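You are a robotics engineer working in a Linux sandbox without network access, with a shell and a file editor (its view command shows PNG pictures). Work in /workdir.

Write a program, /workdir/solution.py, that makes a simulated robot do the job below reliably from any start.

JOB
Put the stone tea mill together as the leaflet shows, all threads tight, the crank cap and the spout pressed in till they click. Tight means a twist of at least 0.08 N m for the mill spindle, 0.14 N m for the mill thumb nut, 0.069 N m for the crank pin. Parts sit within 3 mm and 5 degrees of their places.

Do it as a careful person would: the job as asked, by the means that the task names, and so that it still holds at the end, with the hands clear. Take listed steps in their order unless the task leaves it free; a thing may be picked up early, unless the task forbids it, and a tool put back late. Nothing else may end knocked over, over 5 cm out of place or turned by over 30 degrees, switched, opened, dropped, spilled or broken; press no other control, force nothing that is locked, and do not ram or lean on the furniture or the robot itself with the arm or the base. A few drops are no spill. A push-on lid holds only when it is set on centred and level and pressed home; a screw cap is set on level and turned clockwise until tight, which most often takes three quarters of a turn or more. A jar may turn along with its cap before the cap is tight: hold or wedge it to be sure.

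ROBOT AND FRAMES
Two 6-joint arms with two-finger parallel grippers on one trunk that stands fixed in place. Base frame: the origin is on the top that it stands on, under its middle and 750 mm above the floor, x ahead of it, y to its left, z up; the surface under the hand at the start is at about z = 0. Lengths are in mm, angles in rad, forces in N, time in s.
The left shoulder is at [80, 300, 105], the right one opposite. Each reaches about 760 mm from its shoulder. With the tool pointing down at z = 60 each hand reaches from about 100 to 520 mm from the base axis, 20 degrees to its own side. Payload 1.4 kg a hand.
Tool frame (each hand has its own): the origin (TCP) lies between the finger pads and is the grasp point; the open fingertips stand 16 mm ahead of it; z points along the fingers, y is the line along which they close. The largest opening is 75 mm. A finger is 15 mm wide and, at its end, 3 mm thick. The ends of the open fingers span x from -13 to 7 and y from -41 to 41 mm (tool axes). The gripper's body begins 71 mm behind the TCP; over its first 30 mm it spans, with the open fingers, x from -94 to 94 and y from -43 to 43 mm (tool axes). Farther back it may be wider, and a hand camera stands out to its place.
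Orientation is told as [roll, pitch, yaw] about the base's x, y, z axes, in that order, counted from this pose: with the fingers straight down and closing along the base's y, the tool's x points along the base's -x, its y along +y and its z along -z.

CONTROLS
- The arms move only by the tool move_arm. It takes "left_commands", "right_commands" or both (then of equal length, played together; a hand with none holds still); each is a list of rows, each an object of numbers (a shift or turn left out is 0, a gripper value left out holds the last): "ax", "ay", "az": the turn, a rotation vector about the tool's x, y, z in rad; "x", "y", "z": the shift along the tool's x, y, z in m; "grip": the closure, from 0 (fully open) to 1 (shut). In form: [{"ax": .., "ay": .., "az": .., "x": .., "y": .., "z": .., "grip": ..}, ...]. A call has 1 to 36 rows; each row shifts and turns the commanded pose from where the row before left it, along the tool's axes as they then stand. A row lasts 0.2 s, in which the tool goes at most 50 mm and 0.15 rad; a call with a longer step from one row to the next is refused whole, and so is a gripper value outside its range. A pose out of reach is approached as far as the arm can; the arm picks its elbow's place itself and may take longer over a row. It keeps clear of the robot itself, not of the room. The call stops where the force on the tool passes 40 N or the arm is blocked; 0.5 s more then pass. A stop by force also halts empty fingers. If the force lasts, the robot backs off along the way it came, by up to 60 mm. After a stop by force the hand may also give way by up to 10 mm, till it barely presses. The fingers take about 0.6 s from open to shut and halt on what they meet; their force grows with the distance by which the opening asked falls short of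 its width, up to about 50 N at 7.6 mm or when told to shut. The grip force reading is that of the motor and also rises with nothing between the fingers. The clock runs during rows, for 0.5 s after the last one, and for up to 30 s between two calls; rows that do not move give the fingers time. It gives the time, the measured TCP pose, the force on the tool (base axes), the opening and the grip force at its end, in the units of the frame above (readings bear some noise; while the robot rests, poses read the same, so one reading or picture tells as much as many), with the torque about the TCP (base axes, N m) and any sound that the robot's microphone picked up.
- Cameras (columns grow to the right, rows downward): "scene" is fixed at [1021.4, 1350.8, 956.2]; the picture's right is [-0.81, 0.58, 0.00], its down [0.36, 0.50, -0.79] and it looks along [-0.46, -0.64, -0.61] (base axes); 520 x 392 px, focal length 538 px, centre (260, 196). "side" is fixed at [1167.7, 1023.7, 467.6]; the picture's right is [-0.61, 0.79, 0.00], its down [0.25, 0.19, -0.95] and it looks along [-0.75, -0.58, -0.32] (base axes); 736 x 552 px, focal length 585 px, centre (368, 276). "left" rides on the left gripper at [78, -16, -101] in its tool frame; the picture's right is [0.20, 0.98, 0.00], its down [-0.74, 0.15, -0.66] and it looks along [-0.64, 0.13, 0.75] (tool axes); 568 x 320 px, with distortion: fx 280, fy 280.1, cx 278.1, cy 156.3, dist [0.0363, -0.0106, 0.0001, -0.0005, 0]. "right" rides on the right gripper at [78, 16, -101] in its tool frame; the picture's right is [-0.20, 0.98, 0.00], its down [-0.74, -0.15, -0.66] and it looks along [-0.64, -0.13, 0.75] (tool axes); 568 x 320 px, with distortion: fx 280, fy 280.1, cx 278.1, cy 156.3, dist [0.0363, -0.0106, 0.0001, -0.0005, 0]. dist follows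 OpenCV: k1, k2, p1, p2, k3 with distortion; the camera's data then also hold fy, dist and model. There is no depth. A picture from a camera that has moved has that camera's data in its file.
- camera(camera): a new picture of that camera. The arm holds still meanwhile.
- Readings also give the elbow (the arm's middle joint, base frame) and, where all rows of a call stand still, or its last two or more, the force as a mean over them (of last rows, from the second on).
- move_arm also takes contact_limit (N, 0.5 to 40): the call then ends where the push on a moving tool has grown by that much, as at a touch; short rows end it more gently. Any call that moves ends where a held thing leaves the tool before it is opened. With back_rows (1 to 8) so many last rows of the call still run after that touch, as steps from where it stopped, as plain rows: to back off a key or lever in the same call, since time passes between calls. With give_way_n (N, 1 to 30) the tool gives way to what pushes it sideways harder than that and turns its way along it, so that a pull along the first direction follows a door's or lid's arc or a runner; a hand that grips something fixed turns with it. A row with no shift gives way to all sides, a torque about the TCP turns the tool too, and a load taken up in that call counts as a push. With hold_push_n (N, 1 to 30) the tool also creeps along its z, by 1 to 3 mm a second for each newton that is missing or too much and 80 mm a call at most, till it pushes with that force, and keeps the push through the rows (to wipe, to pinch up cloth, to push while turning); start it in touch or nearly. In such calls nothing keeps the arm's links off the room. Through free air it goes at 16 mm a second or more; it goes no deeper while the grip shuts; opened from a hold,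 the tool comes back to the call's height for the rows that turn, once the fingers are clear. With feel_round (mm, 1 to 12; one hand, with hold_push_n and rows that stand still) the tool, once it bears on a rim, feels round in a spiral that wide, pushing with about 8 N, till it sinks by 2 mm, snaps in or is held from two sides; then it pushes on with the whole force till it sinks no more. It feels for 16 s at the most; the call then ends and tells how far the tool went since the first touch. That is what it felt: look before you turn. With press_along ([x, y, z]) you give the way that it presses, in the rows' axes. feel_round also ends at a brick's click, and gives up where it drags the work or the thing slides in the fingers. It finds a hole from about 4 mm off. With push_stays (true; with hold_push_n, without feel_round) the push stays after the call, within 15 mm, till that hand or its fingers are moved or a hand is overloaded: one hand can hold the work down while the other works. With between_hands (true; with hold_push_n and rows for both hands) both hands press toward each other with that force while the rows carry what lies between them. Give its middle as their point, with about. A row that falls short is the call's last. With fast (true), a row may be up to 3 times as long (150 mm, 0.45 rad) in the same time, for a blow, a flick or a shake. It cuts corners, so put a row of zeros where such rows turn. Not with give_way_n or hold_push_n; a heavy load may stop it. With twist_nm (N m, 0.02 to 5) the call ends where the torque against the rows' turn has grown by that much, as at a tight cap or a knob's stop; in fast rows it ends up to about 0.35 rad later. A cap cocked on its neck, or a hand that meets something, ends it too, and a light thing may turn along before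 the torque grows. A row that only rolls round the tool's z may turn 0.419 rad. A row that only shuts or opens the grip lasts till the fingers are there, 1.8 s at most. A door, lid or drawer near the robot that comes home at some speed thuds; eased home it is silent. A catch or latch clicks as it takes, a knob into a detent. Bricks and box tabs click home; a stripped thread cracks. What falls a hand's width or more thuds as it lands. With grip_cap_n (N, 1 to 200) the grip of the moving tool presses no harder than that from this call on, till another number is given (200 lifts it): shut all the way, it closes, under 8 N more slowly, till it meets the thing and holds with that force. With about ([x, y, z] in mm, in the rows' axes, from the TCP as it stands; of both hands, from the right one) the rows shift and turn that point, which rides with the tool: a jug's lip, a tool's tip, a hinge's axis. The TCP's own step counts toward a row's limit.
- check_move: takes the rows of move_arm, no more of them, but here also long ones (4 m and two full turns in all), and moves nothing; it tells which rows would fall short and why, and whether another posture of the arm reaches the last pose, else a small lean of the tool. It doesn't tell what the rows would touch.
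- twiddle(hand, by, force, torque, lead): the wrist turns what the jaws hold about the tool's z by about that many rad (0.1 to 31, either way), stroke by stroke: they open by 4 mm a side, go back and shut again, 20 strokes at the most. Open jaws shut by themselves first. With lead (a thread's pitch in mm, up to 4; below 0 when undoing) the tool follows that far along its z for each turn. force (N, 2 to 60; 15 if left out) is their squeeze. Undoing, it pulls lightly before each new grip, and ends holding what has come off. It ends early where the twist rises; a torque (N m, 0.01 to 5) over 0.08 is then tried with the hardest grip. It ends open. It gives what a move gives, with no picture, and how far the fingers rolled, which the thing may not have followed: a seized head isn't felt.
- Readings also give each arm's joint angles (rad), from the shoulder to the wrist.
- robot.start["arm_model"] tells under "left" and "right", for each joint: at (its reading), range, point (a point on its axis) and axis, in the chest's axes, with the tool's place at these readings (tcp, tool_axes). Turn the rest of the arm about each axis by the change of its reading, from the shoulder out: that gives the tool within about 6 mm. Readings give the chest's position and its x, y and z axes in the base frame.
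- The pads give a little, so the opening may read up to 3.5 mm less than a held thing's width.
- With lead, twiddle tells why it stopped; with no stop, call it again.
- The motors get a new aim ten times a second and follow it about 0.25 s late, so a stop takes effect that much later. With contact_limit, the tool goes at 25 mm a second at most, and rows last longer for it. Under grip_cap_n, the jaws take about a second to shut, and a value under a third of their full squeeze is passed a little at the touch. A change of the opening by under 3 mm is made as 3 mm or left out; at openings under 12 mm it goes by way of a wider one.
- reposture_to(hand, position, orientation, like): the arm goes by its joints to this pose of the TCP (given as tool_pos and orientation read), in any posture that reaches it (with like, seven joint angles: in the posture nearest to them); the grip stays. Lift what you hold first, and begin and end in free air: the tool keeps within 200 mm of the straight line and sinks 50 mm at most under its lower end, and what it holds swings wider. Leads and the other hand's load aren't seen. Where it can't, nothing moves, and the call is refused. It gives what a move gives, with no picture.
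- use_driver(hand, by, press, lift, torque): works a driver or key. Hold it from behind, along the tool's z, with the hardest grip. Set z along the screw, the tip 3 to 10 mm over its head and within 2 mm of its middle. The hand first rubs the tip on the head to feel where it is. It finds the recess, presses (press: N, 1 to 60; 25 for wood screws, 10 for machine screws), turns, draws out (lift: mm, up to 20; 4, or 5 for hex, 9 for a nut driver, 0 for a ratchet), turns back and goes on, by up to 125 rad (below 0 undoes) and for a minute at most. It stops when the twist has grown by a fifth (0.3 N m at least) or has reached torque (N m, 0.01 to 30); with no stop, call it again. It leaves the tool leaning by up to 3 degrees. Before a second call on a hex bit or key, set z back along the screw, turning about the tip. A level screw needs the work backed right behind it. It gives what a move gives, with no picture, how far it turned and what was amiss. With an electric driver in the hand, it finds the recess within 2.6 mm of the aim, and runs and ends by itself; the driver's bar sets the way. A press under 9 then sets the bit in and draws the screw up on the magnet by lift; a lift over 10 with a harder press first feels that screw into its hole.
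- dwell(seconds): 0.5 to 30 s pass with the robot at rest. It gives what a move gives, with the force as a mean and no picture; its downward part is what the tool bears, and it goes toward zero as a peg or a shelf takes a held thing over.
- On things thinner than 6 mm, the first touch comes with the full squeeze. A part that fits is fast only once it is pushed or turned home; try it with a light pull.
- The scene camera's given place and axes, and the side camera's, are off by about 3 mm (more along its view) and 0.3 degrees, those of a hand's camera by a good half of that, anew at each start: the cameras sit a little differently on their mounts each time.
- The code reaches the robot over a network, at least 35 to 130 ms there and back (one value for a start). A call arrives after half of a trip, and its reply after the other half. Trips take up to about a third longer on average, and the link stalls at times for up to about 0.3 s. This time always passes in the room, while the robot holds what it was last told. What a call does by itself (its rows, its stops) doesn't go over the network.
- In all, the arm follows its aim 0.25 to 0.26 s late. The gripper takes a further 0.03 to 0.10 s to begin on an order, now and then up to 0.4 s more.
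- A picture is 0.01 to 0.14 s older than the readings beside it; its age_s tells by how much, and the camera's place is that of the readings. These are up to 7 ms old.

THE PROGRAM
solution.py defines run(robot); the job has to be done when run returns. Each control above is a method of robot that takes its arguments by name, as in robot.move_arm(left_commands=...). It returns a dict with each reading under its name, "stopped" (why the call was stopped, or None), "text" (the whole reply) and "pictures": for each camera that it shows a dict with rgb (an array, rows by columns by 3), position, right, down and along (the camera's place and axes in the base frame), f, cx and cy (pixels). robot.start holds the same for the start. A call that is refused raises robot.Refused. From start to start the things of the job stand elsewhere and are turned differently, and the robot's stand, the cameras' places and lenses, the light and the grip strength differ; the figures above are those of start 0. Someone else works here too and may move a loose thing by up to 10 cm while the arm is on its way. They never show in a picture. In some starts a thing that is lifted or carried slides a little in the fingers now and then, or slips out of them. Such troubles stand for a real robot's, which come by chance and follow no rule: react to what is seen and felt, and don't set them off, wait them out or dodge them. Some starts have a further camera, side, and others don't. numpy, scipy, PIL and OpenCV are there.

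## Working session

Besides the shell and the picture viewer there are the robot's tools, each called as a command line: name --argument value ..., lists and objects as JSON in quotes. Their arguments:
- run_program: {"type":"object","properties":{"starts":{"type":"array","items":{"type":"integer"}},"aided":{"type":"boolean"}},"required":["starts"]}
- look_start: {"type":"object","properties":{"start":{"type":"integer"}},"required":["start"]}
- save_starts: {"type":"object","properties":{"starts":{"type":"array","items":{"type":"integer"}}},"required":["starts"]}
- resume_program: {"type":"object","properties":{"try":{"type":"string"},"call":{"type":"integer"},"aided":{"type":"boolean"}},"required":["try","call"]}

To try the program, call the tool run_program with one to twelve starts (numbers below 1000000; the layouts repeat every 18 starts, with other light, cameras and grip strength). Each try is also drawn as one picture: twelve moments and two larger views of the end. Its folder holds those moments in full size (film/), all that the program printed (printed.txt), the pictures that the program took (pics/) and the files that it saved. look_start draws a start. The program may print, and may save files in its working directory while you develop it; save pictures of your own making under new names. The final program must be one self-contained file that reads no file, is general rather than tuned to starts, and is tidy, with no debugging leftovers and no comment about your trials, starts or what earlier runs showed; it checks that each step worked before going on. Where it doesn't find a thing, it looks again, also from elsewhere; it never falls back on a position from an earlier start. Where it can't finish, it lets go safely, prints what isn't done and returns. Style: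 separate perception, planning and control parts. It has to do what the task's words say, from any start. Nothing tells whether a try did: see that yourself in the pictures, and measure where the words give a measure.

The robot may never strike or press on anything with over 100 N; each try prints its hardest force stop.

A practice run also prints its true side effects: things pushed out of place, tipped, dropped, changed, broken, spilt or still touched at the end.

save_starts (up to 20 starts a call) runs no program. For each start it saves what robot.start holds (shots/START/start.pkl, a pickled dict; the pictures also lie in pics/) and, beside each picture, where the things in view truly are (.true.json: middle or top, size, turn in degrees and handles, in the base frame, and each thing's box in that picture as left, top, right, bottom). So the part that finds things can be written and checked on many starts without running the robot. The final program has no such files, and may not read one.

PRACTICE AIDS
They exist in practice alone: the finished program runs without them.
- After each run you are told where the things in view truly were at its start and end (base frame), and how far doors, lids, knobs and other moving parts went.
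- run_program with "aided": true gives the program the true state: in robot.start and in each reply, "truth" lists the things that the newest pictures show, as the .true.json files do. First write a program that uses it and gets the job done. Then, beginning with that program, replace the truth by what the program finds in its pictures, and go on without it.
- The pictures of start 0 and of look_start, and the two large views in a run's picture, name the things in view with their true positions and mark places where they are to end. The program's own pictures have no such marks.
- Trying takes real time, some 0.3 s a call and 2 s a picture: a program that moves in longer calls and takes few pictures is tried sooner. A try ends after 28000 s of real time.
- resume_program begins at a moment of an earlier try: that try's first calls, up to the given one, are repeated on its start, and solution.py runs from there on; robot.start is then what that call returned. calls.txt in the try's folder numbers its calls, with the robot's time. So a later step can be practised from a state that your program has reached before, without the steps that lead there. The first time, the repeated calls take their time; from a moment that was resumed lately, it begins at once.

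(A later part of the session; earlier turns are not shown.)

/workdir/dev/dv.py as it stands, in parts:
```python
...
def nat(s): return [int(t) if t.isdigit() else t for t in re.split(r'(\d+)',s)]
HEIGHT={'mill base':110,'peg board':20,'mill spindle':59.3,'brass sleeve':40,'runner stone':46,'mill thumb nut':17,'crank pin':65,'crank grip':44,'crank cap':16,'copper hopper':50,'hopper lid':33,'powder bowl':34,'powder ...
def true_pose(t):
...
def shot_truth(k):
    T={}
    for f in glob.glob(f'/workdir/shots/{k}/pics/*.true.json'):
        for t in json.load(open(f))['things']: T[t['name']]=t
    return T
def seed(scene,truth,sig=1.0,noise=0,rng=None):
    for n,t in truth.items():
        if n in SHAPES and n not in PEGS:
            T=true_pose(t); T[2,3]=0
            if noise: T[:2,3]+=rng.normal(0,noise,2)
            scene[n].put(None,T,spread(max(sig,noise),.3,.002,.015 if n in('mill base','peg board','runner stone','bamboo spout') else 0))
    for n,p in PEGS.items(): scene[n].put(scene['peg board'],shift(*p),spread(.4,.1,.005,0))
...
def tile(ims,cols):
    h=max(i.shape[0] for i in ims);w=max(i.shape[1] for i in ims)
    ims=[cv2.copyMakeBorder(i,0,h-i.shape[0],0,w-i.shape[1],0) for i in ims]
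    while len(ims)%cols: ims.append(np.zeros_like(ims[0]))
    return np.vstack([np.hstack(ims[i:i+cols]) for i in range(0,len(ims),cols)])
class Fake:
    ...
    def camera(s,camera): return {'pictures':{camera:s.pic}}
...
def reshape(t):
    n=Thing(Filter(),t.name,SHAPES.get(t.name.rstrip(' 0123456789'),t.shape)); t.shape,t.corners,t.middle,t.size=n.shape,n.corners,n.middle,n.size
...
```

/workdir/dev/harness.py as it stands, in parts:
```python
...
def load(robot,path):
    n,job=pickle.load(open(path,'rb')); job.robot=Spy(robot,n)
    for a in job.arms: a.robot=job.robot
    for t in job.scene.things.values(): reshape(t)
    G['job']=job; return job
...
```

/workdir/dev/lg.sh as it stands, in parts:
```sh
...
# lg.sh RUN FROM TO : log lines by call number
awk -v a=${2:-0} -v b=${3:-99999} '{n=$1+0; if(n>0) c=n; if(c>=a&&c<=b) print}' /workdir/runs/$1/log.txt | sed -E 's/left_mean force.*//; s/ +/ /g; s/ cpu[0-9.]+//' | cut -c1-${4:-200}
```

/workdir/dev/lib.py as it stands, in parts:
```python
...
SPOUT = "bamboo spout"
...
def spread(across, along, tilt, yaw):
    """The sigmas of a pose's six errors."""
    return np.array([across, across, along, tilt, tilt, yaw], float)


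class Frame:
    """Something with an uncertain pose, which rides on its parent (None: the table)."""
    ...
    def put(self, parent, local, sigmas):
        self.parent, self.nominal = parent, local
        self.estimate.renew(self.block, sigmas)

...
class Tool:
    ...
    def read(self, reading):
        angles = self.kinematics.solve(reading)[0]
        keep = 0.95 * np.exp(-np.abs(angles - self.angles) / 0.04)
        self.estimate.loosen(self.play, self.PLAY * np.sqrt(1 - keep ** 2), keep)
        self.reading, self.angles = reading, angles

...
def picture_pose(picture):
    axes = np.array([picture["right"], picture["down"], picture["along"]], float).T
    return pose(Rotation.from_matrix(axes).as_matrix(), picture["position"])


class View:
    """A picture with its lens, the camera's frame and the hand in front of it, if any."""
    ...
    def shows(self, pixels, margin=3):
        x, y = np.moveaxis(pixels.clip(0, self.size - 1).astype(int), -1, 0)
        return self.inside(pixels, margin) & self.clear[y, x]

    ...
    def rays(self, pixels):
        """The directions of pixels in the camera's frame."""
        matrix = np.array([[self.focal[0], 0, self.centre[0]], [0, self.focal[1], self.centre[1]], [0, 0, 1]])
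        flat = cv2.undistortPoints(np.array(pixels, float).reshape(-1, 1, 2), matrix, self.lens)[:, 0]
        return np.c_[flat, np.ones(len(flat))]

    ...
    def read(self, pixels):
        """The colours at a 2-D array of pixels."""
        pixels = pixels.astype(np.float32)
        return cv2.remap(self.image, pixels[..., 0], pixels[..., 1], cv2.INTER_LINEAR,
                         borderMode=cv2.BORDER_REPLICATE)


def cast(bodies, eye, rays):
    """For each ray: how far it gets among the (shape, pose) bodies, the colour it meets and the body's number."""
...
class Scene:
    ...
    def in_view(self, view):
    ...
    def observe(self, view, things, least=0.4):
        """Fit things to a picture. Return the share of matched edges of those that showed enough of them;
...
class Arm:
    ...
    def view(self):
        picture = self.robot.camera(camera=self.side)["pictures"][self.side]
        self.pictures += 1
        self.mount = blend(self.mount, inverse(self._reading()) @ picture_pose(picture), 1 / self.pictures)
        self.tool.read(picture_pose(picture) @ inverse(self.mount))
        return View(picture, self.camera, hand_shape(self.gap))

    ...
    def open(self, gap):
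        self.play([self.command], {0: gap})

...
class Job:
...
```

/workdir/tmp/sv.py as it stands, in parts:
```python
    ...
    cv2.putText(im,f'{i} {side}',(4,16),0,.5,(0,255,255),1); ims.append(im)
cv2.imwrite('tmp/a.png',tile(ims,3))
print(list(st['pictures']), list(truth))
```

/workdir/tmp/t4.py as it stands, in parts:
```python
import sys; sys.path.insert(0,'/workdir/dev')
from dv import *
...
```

```bash
cd /workdir && for s in 19 26 25; do echo "== $s"; n=$(grep -n "===== 11" runs/013_start$s/log.txt | cut -d: -f1); tail -n +$n runs/013_start$s/log.txt | grep -E "set_on.slide|let_go.open|press|bring.look|look.choose|DONE|TROUBLE" | tail -24 | sed -E 's/left_mean force.*//; s/ +/ /g; s/ cpu[0-9.]+//' | cut -c1-170; done
```

```text
== 19
 703 look look.choose cam(0.0,-0.0,-0.1) spout=0.97
 705 look look.choose cam(0.1,0.1,-0.1) spout=0.97
 713 look look.choose cam(0.0,-0.0,-0.0) spout=0.79
 716 look look.choose cam(0.0,-0.0,0.0) spout=0.78
 716 look look.choose cam(0.1,0.0,0.1) base=0.81
 718 look look.choose cam(0.0,-0.0,0.0) spout=0.79
 720 1167.0 r set_on.slide n4 p(311,-132,89) lag(0.2,-1.3,2.4) F(0,0,1) Tz-0.01 g21.3/27 rel(-0.4,0.3,7.7)(0.1,-5.0) 
 721 1168.0 r set_on.slide n2 p(311,-131,86) lag(0.2,-0.9,8.5) F(1,-1,8) Tz-0.03 g21.3/28 rel(-0.8,0.4,5.1)(0.1,-5.1) 
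 722 1169.1 r let_go.open n1 p(309,-132,79) lag(-1.3,-1.3,1.1) F(0,0,1) Tz0.04 g36.3/0 
 724 look bring.look cam(-0.0,0.4,-0.2) base=0.83 board=1.00 bowl=0.91 sieve=0.64
 724 look look.choose cam(0.0,0.0,-0.0) spout=0.95 spout(0.4,0.8,1.8)
 726 1176.2 r press.travel n20 p(300,-121,130) lag(0.7,1.3,-1.7) F(1,1,2) Tz-0.01 g0.0/4 
 727 look press.look cam(0.3,-0.0,0.3) base=0.89 stone=0.68 crank=0.32 pin=0.80 grip=0.55 hopper=0.83 bowl=0.76
 727 look look.choose cam(-0.0,0.0,0.0) spout=0.83
 728 1178.3 r press.go n2 p(306,-116,107) lag(-0.8,0.1,2.9) F(0,-0,1) Tz0.03 g0.0/4 
 730 1180.4 r press.go n3 p(308,-115,93) lag(-0.6,1.8,5.7) F(-0,0,4) Tz-0.01 g0.0/3 
 731 1181.6 r press n3 p(308,-116,92) lag(9.5,9.4,17.5) F(-1,-0,6) Tz0.00 g0.0/3 
 732 1182.9 r press n3 p(308,-116,90) lag(20.1,17.8,26.8) F(-1,-0,9) Tz0.00 g0.0/4 
 733 1184.1 r press n3 p(306,-115,89) lag(29.0,28.0,36.0) F(2,-0,13) Tz0.07 g0.0/3 
 734 1185.4 r press n3 p(305,-117,87) lag(39.7,35.3,43.3) F(1,1,16) Tz0.02 g0.0/3 heard: snap
 735 1187.8 r press n9 p(309,-116,90) lag(1.3,1.9,3.7) F(-0,0,3) Tz0.08 g0.0/3 
 736 1188.8 r press.slide n2 p(308,-118,104) lag(0.2,-0.3,-2.6) F(0,1,-2) Tz-0.01 g0.0/4 
 737 1189.9 r press.go n2 p(297,-123,131) lag(-0.5,2.2,-2.3) F(-1,-0,-1) Tz0.02 g0.0/4 
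DONE bamboo spout call 737 t 1190 in mill (82.1,0.6,65.3) tilt 0.4 yaw 1 misfit (0.7,2.0,0.6) | truth ([313.0, -114.0, 73.0], 0, -94.0)
== 26
 687 look look.choose cam(-0.0,-0.1,-0.1) spout=0.93
 689 look look.choose cam(-0.1,-0.0,-0.4) spout=0.92
 695 look look.choose cam(-0.1,-0.0,-0.3) spout=0.92
 698 look look.choose cam(-0.0,0.0,-0.0) spout=0.95
 698 look look.choose cam(-0.1,0.1,-0.2) base=0.91
 701 look look.choose cam(-0.0,0.0,-0.0) spout=0.96
 703 1068.3 r set_on.slide n5 p(294,-202,90) lag(3.0,1.3,3.6) F(-1,1,0) Tz0.01 g21.4/31 rel(0.5,1.1,8.0)(-0.1,0.2) 
 704 1069.3 r set_on.slide n2 p(294,-200,84) lag(2.6,3.9,7.3) F(-1,-1,4) Tz0.00 g21.4/31 rel(-2.2,0.6,1.9)(0.7,-0.1) 
 705 1070.2 r let_go.open n1 p(293,-201,80) lag(2.3,3.0,4.2) F(-1,0,0) Tz0.02 g36.4/0 
 707 look bring.look cam(-0.1,0.2,0.0) base=0.92 sieve=0.91
 707 look look.choose cam(0.0,-0.0,-0.0) spout=0.96
 709 1076.7 r press.travel n20 p(283,-193,132) lag(2.5,0.1,0.4) F(2,0,1) Tz-0.03 g0.0/0 
 710 look press.look cam(-0.2,0.1,0.0) base=0.92 stone=0.87 crank=0.46 pin=0.93 grip=0.89 hopper=0.87 bowl=0.32 sieve=0.92
 710 look look.choose cam(-0.0,0.0,0.0) spout=0.84
 711 1078.9 r press.go n2 p(290,-185,108) lag(3.7,0.6,4.5) F(-0,-2,0) Tz0.03 g0.0/0 
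 713 1080.8 r press.go n3 p(290,-185,94) lag(4.9,1.4,8.0) F(-0,-0,5) Tz0.03 g0.0/0 
 714 1081.7 r press n2 p(290,-186,93) lag(15.3,5.8,16.9) F(-1,-0,8) Tz0.00 g0.0/0 
 715 1082.8 r press n2 p(289,-185,92) lag(25.4,12.3,24.6) F(-2,-2,12) Tz0.03 g0.0/0 
 716 1083.7 r press n2 p(289,-185,91) lag(35.4,18.0,31.0) F(1,-1,15) Tz0.03 g0.0/0 
 717 1084.7 r press n2 p(287,-186,89) lag(45.1,22.7,35.7) F(5,-4,25) Tz0.04 g0.0/0 heard: snap
 718 1087.0 r press n8 p(290,-184,91) lag(6.4,2.7,5.9) F(2,0,2) Tz0.01 g0.0/0 
 719 1088.0 r press.slide n2 p(285,-186,103) lag(1.7,1.0,-2.6) F(-0,-0,-1) Tz0.01 g0.0/0 
 720 1089.0 r press.go n2 p(275,-195,130) lag(1.8,-0.4,-2.0) F(-1,1,-2) Tz-0.04 g0.0/0 
DONE bamboo spout call 720 t 1089 in mill (81.5,0.4,65.3) tilt 0.3 yaw 1 misfit (1.1,2.0,0.1) | truth ([294.0, -184.0, 73.0], 0, -93.0)
== 25
 701 1102.7 r set_on.slide n3 p(294,-462,89) lag(4.8,-1.9,9.0) F(1,-3,6) Tz0.26 g21.5/30 rel(0.7,0.7,6.9)(-0.2,-5.8) 
 702 1104.1 r let_go.open n1 p(293,-462,89) lag(3.9,-1.2,9.3) F(0,1,-1) Tz-0.01 g36.3/0 
 704 look bring.look cam(0.1,0.0,-0.3) base=0.94 sieve=0.96
 704 look look.choose cam(0.0,-0.0,-0.1) spout=0.89 spout(0.4,1.1,1.9)
 706 1110.7 r press.travel n19 p(285,-455,131) lag(3.4,-2.8,-1.2) F(1,-1,0) Tz0.01 g0.0/2 
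 707 look press.look cam(-0.8,0.2,0.4) base=0.94 board=1.00 stone=0.88 crank=0.60 grip=0.72 hopper=0.87 bowl=0.37 sieve=0.85
 707 look look.choose cam(-0.0,0.0,0.0) spout=0.54 spout(0.6,-1.5,-0.6)
 707 look look.choose cam(-0.0,0.0,0.0) spout=0.81 spout(0.6,-3.0,-0.5)
 708 1112.8 r press.go n2 p(292,-445,105) lag(3.9,-2.7,-0.1) F(1,-1,1) Tz-0.02 g0.0/2 
 710 1114.8 r press.go n3 p(292,-445,94) lag(4.4,-1.8,3.7) F(-0,-1,4) Tz0.00 g0.0/2 
 711 1115.8 r press n2 p(291,-446,93) lag(8.6,-2.6,10.0) F(-0,0,5) Tz-0.04 g0.0/2 
 712 1116.9 r press n2 p(291,-446,92) lag(13.8,-2.8,15.5) F(2,-2,11) Tz0.06 g0.0/2 
 713 1117.9 r press n2 p(291,-446,91) lag(18.6,-3.4,21.6) F(1,1,13) Tz0.03 g0.0/2 
 714 1118.9 r press n2 p(290,-446,90) lag(22.9,-4.4,26.7) F(0,-0,16) Tz0.04 g0.0/1 
 715 1119.9 r press n2 p(289,-447,90) lag(27.9,-5.4,32.5) F(1,0,19) Tz0.00 g0.0/1 
 716 1120.9 r press n2 p(289,-446,87) lag(32.8,-5.0,35.9) F(2,1,22) Tz-0.03 g0.0/1 
 717 1121.7 r press n1 p(288,-445,86) lag(37.9,-5.2,39.8) F(1,0,26) Tz-0.02 g0.0/1 
 718 1122.5 r press n1 p(288,-445,85) lag(42.9,-5.9,44.8) F(1,-1,29) Tz0.00 g0.0/1 
 719 1123.3 r press n1 p(288,-446,85) lag(47.9,-6.8,49.6) F(2,1,33) Tz0.02 g0.0/2 
 720 1125.8 r press n9 p(292,-445,92) lag(7.5,-3.2,2.5) F(2,-2,2) Tz0.03 g0.0/2 
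 721 1126.8 r press.slide n2 p(288,-441,106) lag(3.9,0.4,-3.5) F(-2,1,-2) Tz0.04 g0.0/1 
 722 1127.8 r press.go n2 p(278,-450,133) lag(4.4,-0.1,-3.6) F(-1,2,-1) Tz0.05 g0.0/1 
TROUBLE bamboo spout the bamboo spout doesn't click call 722
 723 1129.0 r let_go.open n1 p(278,-451,135) lag(4.9,-0.6,-0.9) F(0,1,0) Tz-0.03 g44.8/0 
```

```bash
cd /workdir && for s in 18 19 26 25 32; do echo "== $s"; awk '/===== 6/{f=1} /===== 7/{f=0} f' runs/013_start$s/log.txt | grep -E "set_on.slide|let_go.open|press|bring.look|DONE|TROUBLE|heard" | tail -14 | sed -E 's/left_mean force.*//; s/ +/ /g; s/ cpu[0-9.]+//' | cut -c1-170; done
```

```text
== 18
 566 962.1 l let_go.open n1 p(290,178,20) lag(4.0,-0.9,1.4) F(-0,-0,0) Tz-0.01 g34.0/0 
TROUBLE crank cap the crank cap isn't where it was call 570
 571 967.0 l let_go.open n1 p(269,189,84) lag(3.6,-3.5,1.9) F(1,-1,0) Tz0.00 g44.0/0 
== 19
 593 1013.8 r set_on.slide n4 p(321,42,208) lag(-1.5,2.4,4.9) F(2,0,3) Tz-0.01 g18.9/29 rel(-1.1,-0.6,6.0)(0.1,-0.0) 
 594 1014.8 r set_on.slide n2 p(322,42,207) lag(-0.3,2.6,12.2) F(0,1,3) Tz0.01 g18.9/29 rel(-1.7,0.7,5.1)(1.1,-0.5) 
 595 1015.8 r let_go.open n1 p(321,41,202) lag(-1.3,1.4,7.3) F(0,-0,0) Tz-0.01 g34.1/0 heard: thud
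 597 look bring.look cam(-0.5,0.8,0.1) crank=0.55 nut=0.91 pin=0.74 grip=0.89 cup=0.76
TROUBLE crank cap the crank cap isn't where it was call 597
 598 1018.8 r let_go.open n1 p(302,16,232) lag(-1.7,1.9,-1.6) F(-1,-1,0) Tz0.00 g45.1/0 
== 26
 574 921.6 r let_go.open n1 p(330,-448,22) lag(7.2,-0.7,2.0) F(-0,0,-0) Tz-0.02 g34.0/0 
TROUBLE crank cap the crank cap isn't where it was call 578
 579 926.4 r let_go.open n1 p(313,-436,82) lag(4.4,0.5,0.9) F(0,0,0) Tz-0.01 g43.9/0 
== 25
 550 929.2 r set_on.slide n5 p(319,-286,210) lag(1.5,-0.8,4.7) F(-0,-0,3) Tz0.00 g18.5/30 rel(-0.0,0.5,6.4)(-0.0,-1.0) 
 551 930.2 r set_on.slide n2 p(320,-286,209) lag(2.0,-0.8,12.4) F(-1,1,8) Tz0.01 g18.5/30 rel(-0.2,1.5,5.7)(0.3,-2.5) 
 552 931.6 r let_go.open n1 p(319,-286,210) lag(1.3,-0.5,13.0) F(-1,0,1) Tz0.02 g33.7/0 heard: thud, thud
 554 look bring.look cam(0.1,-0.1,0.0) base=1.00 sleeve=0.47 stone=0.82 crank=0.71 nut=0.80 pin=0.94 grip=0.92 hopper=0.74 lid=0.77
TROUBLE crank cap the crank cap isn't where it was call 554
 555 934.8 r let_go.open n1 p(301,-287,243) lag(1.4,-1.7,-0.6) F(-1,-1,-1) Tz-0.04 g44.4/0 
== 32
 574 992.4 l press.travel n7 p(254,377,251) lag(-0.4,-1.5,-1.2) F(-1,-0,-1) Tz0.00 g0.0/30 
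 575 look press.look cam(0.2,-0.1,0.1) base=1.00 stone=0.72 nut=0.78 grip=0.96 hopper=0.87 spout=0.93
 576 994.0 l press.go n2 p(266,384,229) lag(-0.8,-2.0,1.6) F(1,-0,0) Tz-0.03 g0.0/31 
 578 996.3 l press.go n4 p(269,387,218) lag(1.3,-0.1,6.5) F(-0,-1,3) Tz0.03 g0.0/31 
 579 997.4 l press n2 p(269,387,218) lag(10.5,3.5,15.9) F(-2,0,8) Tz-0.01 g0.0/30 
 580 998.5 l press n2 p(270,386,215) lag(21.3,6.7,22.3) F(-2,-1,8) Tz-0.02 g0.0/30 
 581 999.5 l press n2 p(270,385,215) lag(30.7,9.9,30.1) F(-0,0,13) Tz-0.03 g0.0/30 
 582 1000.6 l press n2 p(270,384,214) lag(40.5,12.9,36.6) F(-1,-0,17) Tz-0.01 g0.0/30 
 583 1001.6 l press n2 p(268,383,211) lag(49.3,16.1,40.7) F(-1,0,19) Tz0.00 g0.0/31 
 584 1002.6 l press n2 p(268,382,210) lag(58.7,19.7,44.6) F(-1,-0,22) Tz0.02 g0.0/30 heard: snap
 585 1005.4 l press n10 p(269,387,217) lag(3.7,2.3,6.7) F(1,-0,5) Tz0.02 g0.0/30 
 586 1006.4 l press.slide n2 p(265,385,228) lag(-0.4,0.3,-1.1) F(-1,-1,-1) Tz0.00 g0.0/31 
 587 1007.5 l press.go n2 p(251,378,251) lag(0.2,-0.1,-2.9) F(-1,1,-2) Tz-0.04 g0.0/31 
DONE crank cap call 587 t 1008 in mill (-77.7,8.4,183.5) tilt 1.4 yaw 30 misfit (2.2,0.8,1.4) | truth ([274.0, 389.0, 191.0], 0, 115.0)
```

```bash
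cd /workdir && cat >> dev/dv.py <<'E'
def replay(s):
    """survey of run 013: job, truth and a generator of views"""
    st,rec,truth=pickle.load(open(f'/workdir/runs/013_start{s}/survey.pkl','rb'))
    r=Fake(s%18); r.start=st; job=Job(r)
    def views():
        for side,rep,p in rec:
            if side=='scene':
                cam=Frame(job.scene.estimate); cam.put(None,picture_pose(p),spread(3,5,.005,.005)); yield side,View(p,cam)
            else:
                a=job.arms[side=='right']; a.reply=rep; r.pic=p; yield side,a.view()
    return job,truth,views()
SURVEYS=(18,19,21,22,23,24,25,26,27,30,31,32)
E
cat > tmp/c1.py <<'E'
import sys; sys.path.insert(0,'/workdir/dev')
from dv import *
out={}; crops={}
def note(sc,v,side,s):
    things=sc.in_view(v); big=[t for t in things if t.name in('mill base','peg board')]
    sc.observe(v,big,.5); sh=sc.observe(v,[t for t in things if t not in big],.4); sh.update({t:1 for t in big})
    C=v.camera.pose; px=np.mgrid[:v.size[1]:2,:v.size[0]:2][::-1].reshape(2,-1).T.astype(float)
    _,col,own=cast([(t.shape,t.pose) for t in things],C[:3,3],v.rays(px)@C[:3,:3].T); ok=v.shows(px); im=v.read(px[None])[0]
    for i,t in enumerate(things):
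        m=(own==i)&ok
        if sh.get(t,0)>.5 and m.sum()>20 and m.sum()>.8*(own==i).sum():
            out.setdefault(t.name,[]).append((side=='scene',np.median(im[m],0),np.median(col[m],0),sh[t],np.median(im[ok],0),np.corrcoef(im[m].sum(1),col[m].sum(1)+np.random.rand(m.sum())*1e-3)[0,1]))
            lo,hi=px[m].min(0),px[m].max(0); c=(lo+hi)/2; r=int((hi-lo).max()*.7)+2
            crops.setdefault(t.name,[]).append(cv2.resize(cv2.getRectSubPix(v.rgb[:,:,::-1].copy(),(2*r,2*r),tuple(c)),(64,64),interpolation=cv2.INTER_CUBIC))
for s in SURVEYS:
    job,truth,views=replay(s); seed(job.scene,shot_truth(s%18),1.)
    for side,v in views: note(job.scene,v,side,s)
for n,rows in out.items():
    for sc_ in (True,False):
        R=[r for r in rows if r[0]==sc_]
        if not R: continue
        L=np.log(np.array([r[1] for r in R])+10); M=np.log(np.array([r[2] for r in R])+10); f=lambda L:np.c_[L[:,0]-L[:,2],L[:,1]-(L[:,0]+L[:,2])/2,L.mean(1)]
        print('%-15s %s n%-3d'%(n,'scene' if sc_ else 'hand ',len(R)),'rgb',(np.exp(L.mean(0))-10).round(),'mean',f(L).mean(0),'sd',f(L).std(0),'-model',(f(L)-f(M)).mean(0),'share %.2f corr %.2f+-%.2f'%(np.mean([r[3] for r in R]),np.mean([r[5] for r in R]),np.std([r[5] for r in R])))
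rows=[]
for n in ('runner stone','copper hopper','hopper lid','powder bowl','powder sieve',SPOUT,'paper cup','crank cap','mill thumb nut','crank grip','brass sleeve','crank pin'):
    c=crops[n]; rows+= [c[i] for i in np.linspace(0,len(c)-1,24).astype(int)]
cv2.imwrite('tmp/a.png',tile(rows,24))
E
OMP_NUM_THREADS=1 python3 tmp/c1.py
```

```text
Traceback (most recent call last):
  File "/workdir/tmp/c1.py", line 17, in <module>
    for side,v in views: note(job.scene,v,side,s)
                         ~~~~^^^^^^^^^^^^^^^^^^^^
  File "/workdir/tmp/c1.py", line 8, in note
    _,col,own=cast([(t.shape,t.pose) for t in things],C[:3,3],v.rays(px)@C[:3,:3].T); ok=v.shows(px); im=v.read(px[None])[0]
                                                                                                         ~~~~~~^^^^^^^^^^
  File "/workdir/dev/lib.py", line 632, in read
    return cv2.remap(self.image, pixels[..., 0], pixels[..., 1], cv2.INTER_LINEAR,
           ~~~~~~~~~^^^^^^^^^^^^^^^^^^^^^^^^^^^^^^^^^^^^^^^^^^^^^^^^^^^^^^^^^^^^^^
cv2.error: OpenCV(4.12.0) /io/opencv/modules/imgproc/src/imgwarp.cpp:1713: error: (-215:Assertion failed) dst.cols < SHRT_MAX && dst.rows < SHRT_MAX && src.cols < SHRT_MAX && src.rows < SHRT_MAX in function 'remap'
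```

View /workdir/tmp/a.png

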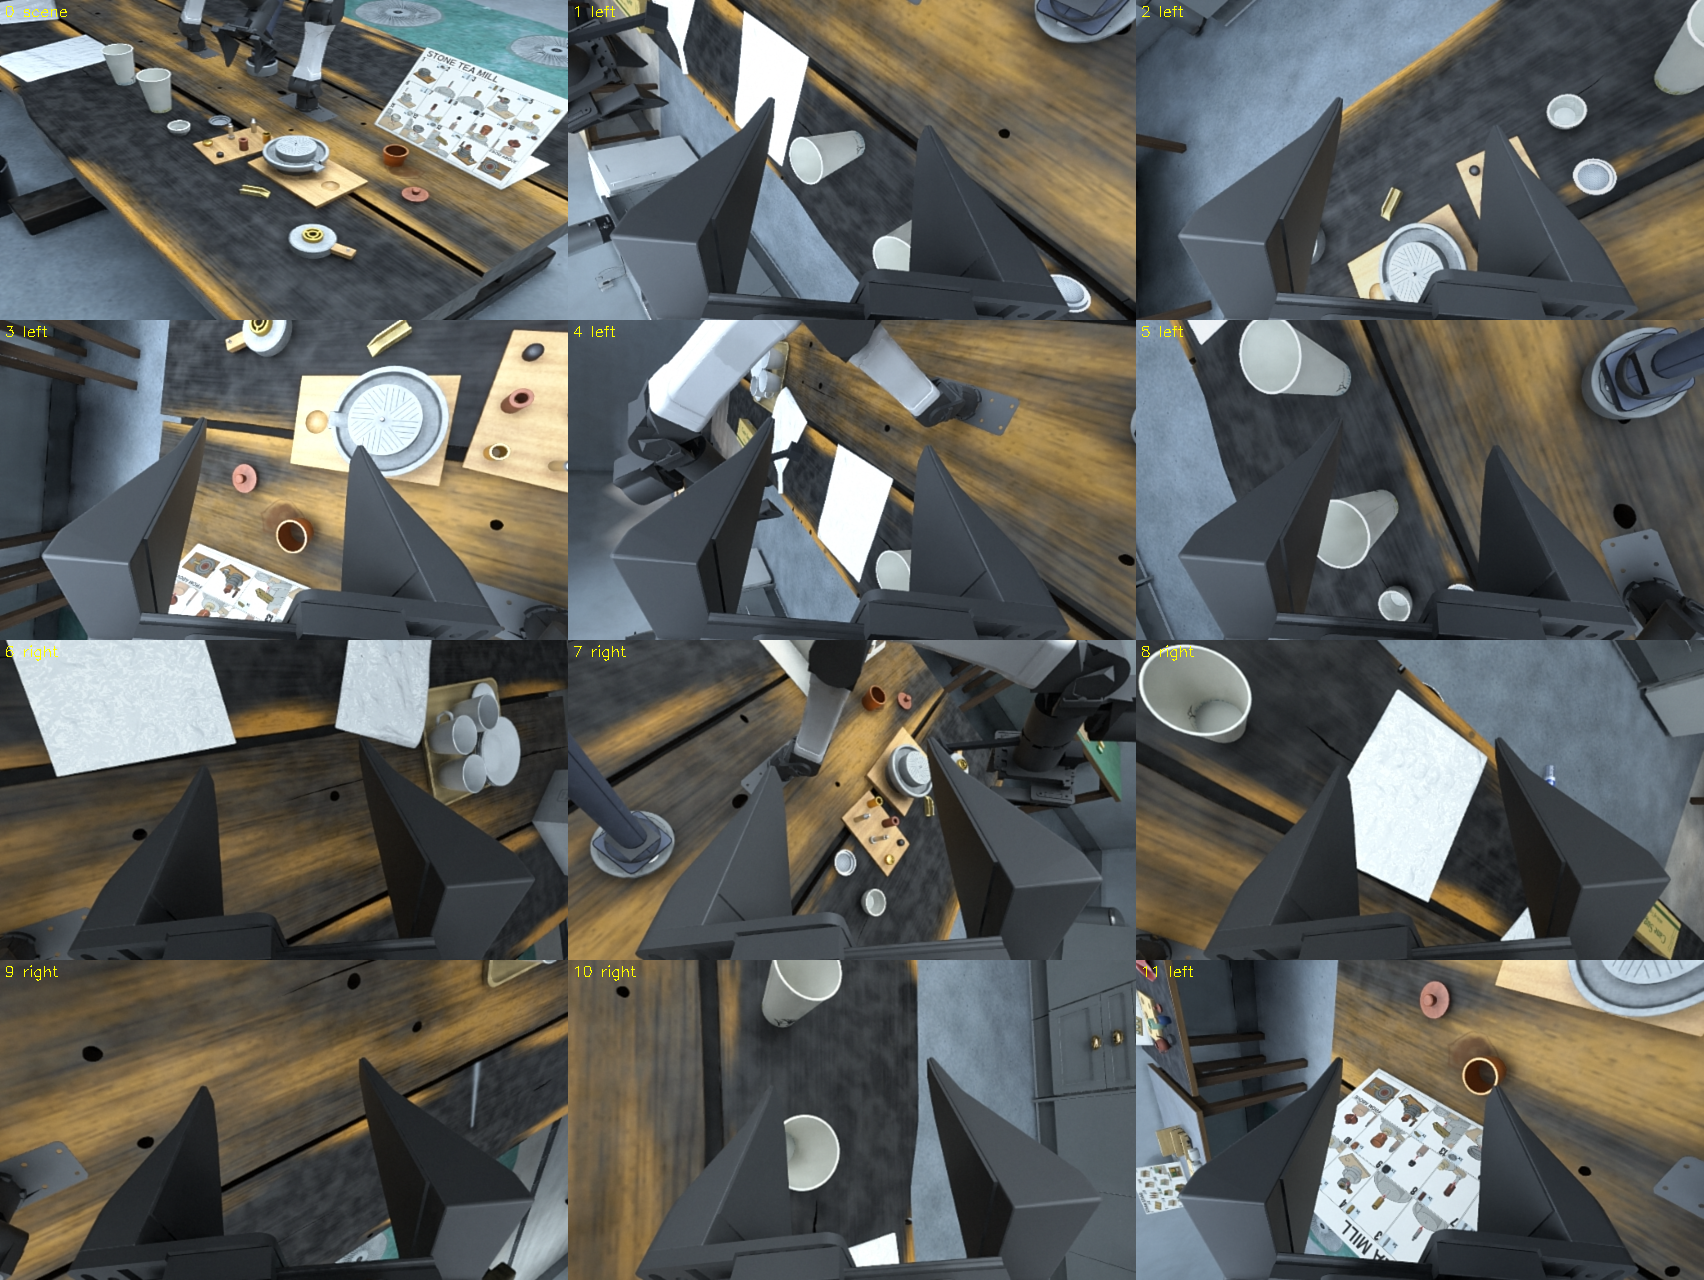

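```bash
cd /workdir && sed -i 's/im=v.read(px\[None\])\[0\]/im=v.image[::2,::2].reshape(-1,3)/' tmp/c1.py && OMP_NUM_THREADS=1 python3 tmp/c1.py
```

```text
mill base       scene n12  rgb [163. 155. 133.] mean [0.19 0.05 5.07] sd [0.08 0.02 0.14] -model [-0.11 -0.13 -0.01] share 1.00 corr 0.64+-0.05
mill base       hand  n31  rgb [181. 175. 149.] mean [0.18 0.06 5.18] sd [0.12 0.03 0.16] -model [-0.12 -0.07  0.05] share 1.00 corr 0.72+-0.12
peg board       scene n12  rgb [175. 153. 116.] mean [0.39 0.06 5.05] sd [0.17 0.02 0.27] -model [-0.2  -0.02 -0.14] share 1.00 corr 0.78+-0.18
peg board       hand  n26  rgb [212. 185. 142.] mean [0.38 0.06 5.23] sd [0.06 0.01 0.14] -model [-0.21 -0.02  0.04] share 1.00 corr 0.61+-0.28
brass sleeve    scene n11  rgb [142.  98.  40.] mean [1.11 0.21 4.54] sd [0.12 0.04 0.05] -model [-0.53 -0.16  0.04] share 0.84 corr 0.64+-0.21
brass sleeve    hand  n23  rgb [164. 126.  66.] mean [0.83 0.16 4.8 ] sd [0.27 0.06 0.25] -model [-0.77 -0.21  0.27] share 0.87 corr 0.78+-0.17
runner stone    scene n12  rgb [167. 175. 170.] mean [-0.02  0.04  5.2 ] sd [0.08 0.02 0.16] -model [-0.01  0.    0.03] share 0.89 corr 0.79+-0.11
runner stone    hand  n21  rgb [166. 174. 164.] mean [0.01 0.05 5.18] sd [0.1  0.03 0.19] -model [-0.04  0.02  0.08] share 0.85 corr 0.77+-0.13
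crank           scene n12  rgb [196. 173. 134.] mean [0.36 0.06 5.17] sd [0.05 0.02 0.1 ] -model [-0.24 -0.02 -0.02] share 0.85 corr 0.74+-0.30
crank           hand  n15  rgb [208. 186. 146.] mean [0.34 0.06 5.24] sd [0.07 0.01 0.14] -model [-0.26 -0.02  0.05] share 0.84 corr 0.54+-0.25
crank pin       scene n10  rgb [142. 128. 101.] mean [0.31 0.06 4.89] sd [0.09 0.03 0.07] -model [-0.15  0.01  0.09] share 0.88 corr 0.62+-0.20
crank pin       hand  n23  rgb [174. 165. 149.] mean [0.15 0.02 5.15] sd [0.13 0.02 0.23] -model [-0.17 -0.    0.2 ] share 0.88 corr 0.57+-0.20
crank grip      scene n11  rgb [95. 60. 41.] mean [ 0.73 -0.05  4.28] sd [0.1  0.02 0.1 ] -model [0.08 0.17 0.14] share 0.87 corr 0.78+-0.07
crank grip      hand  n24  rgb [130.  91.  72.] mean [ 0.53 -0.06  4.66] sd [0.12 0.03 0.24] -model [-0.12  0.16  0.42] share 0.93 corr 0.79+-0.18
copper hopper   scene n12  rgb [78. 40. 14.] mean [1.28 0.08 3.86] sd [0.22 0.04 0.1 ] -model [ 0.07  0.1  -0.29] share 0.87 corr 0.79+-0.06
copper hopper   hand  n25  rgb [79. 44. 19.] mean [1.11 0.06 3.95] sd [0.15 0.04 0.23] -model [-0.19  0.14  0.15] share 0.90 corr 0.81+-0.09
hopper lid      scene n12  rgb [164. 118. 104.] mean [ 0.43 -0.09  4.92] sd [0.04 0.01 0.09] -model [-0.19  0.08  0.06] share 0.90 corr 0.88+-0.05
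hopper lid      hand  n30  rgb [172. 126. 112.] mean [ 0.4  -0.09  4.97] sd [0.06 0.01 0.12] -model [-0.21  0.08  0.12] share 0.85 corr 0.83+-0.07
powder bowl     scene n10  rgb [152. 161. 160.] mean [-0.05  0.03  5.12] sd [0.05 0.01 0.05] -model [-0.08 -0.    0.16] share 0.73 corr 0.66+-0.06
powder bowl     hand  n24  rgb [172. 184. 186.] mean [-0.07  0.03  5.25] sd [0.04 0.01 0.14] -model [-0.1  -0.    0.22] share 0.87 corr 0.60+-0.15
powder sieve    scene n10  rgb [124. 135. 144.] mean [-0.14  0.01  4.97] sd [0.05 0.01 0.1 ] -model [-0.09  0.02 -0.24] share 0.75 corr 0.75+-0.07
powder sieve    hand  n25  rgb [166. 182. 195.] mean [-0.15  0.01  5.25] sd [0.05 0.01 0.17] -model [-0.11  0.02 -0.12] share 0.89 corr 0.52+-0.25
bamboo spout    scene n12  rgb [149. 140.  97.] mean [0.39 0.14 4.92] sd [0.04 0.02 0.15] -model [-0.2  -0.07  0.14] share 0.77 corr 0.75+-0.11
bamboo spout    hand  n26  rgb [167. 161. 119.] mean [0.32 0.13 5.06] sd [0.07 0.02 0.22] -model [-0.29 -0.09  0.18] share 0.83 corr 0.66+-0.11
paper cup       scene n12  rgb [149. 156. 153.] mean [-0.02  0.03  5.09] sd [0.05 0.01 0.11] -model [-0.06  0.02  0.16] share 0.65 corr 0.62+-0.14
paper cup       hand  n23  rgb [165. 174. 171.] mean [-0.04  0.04  5.19] sd [0.06 0.01 0.11] -model [-0.08  0.01  0.2 ] share 0.81 corr 0.49+-0.21
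crank cap       scene n2   rgb [71. 72. 71.] mean [-0.   0.   4.4] sd [0.07 0.02 0.03] -model [0.07 0.04 0.86] share 0.87 corr 0.55+-0.10
crank cap       hand  n19  rgb [84. 84. 80.] mean [0.05 0.02 4.53] sd [0.06 0.02 0.12] -model [0.12 0.05 0.9 ] share 0.74 corr 0.20+-0.26
mill spindle    scene n4   rgb [138. 119.  85.] mean [0.45 0.09 4.8 ] sd [0.06 0.01 0.1 ] -model [-0.01  0.04  0.01] share 0.87 corr 0.43+-0.14
mill spindle    hand  n21  rgb [155. 139. 113.] mean [0.29 0.04 4.97] sd [0.17 0.03 0.18] -model [ 0.04  0.03 -0.01] share 0.83 corr 0.57+-0.09
mill thumb nut  scene n5   rgb [195. 173. 104.] mean [0.58 0.18 5.09] sd [0.14 0.02 0.24] -model [-0.52 -0.2   0.07] share 0.98 corr 0.77+-0.17
mill thumb nut  hand  n22  rgb [210. 191. 114.] mean [0.57 0.2  5.17] sd [0.13 0.04 0.19] -model [-0.51 -0.18  0.13] share 0.79 corr 0.69+-0.12
```

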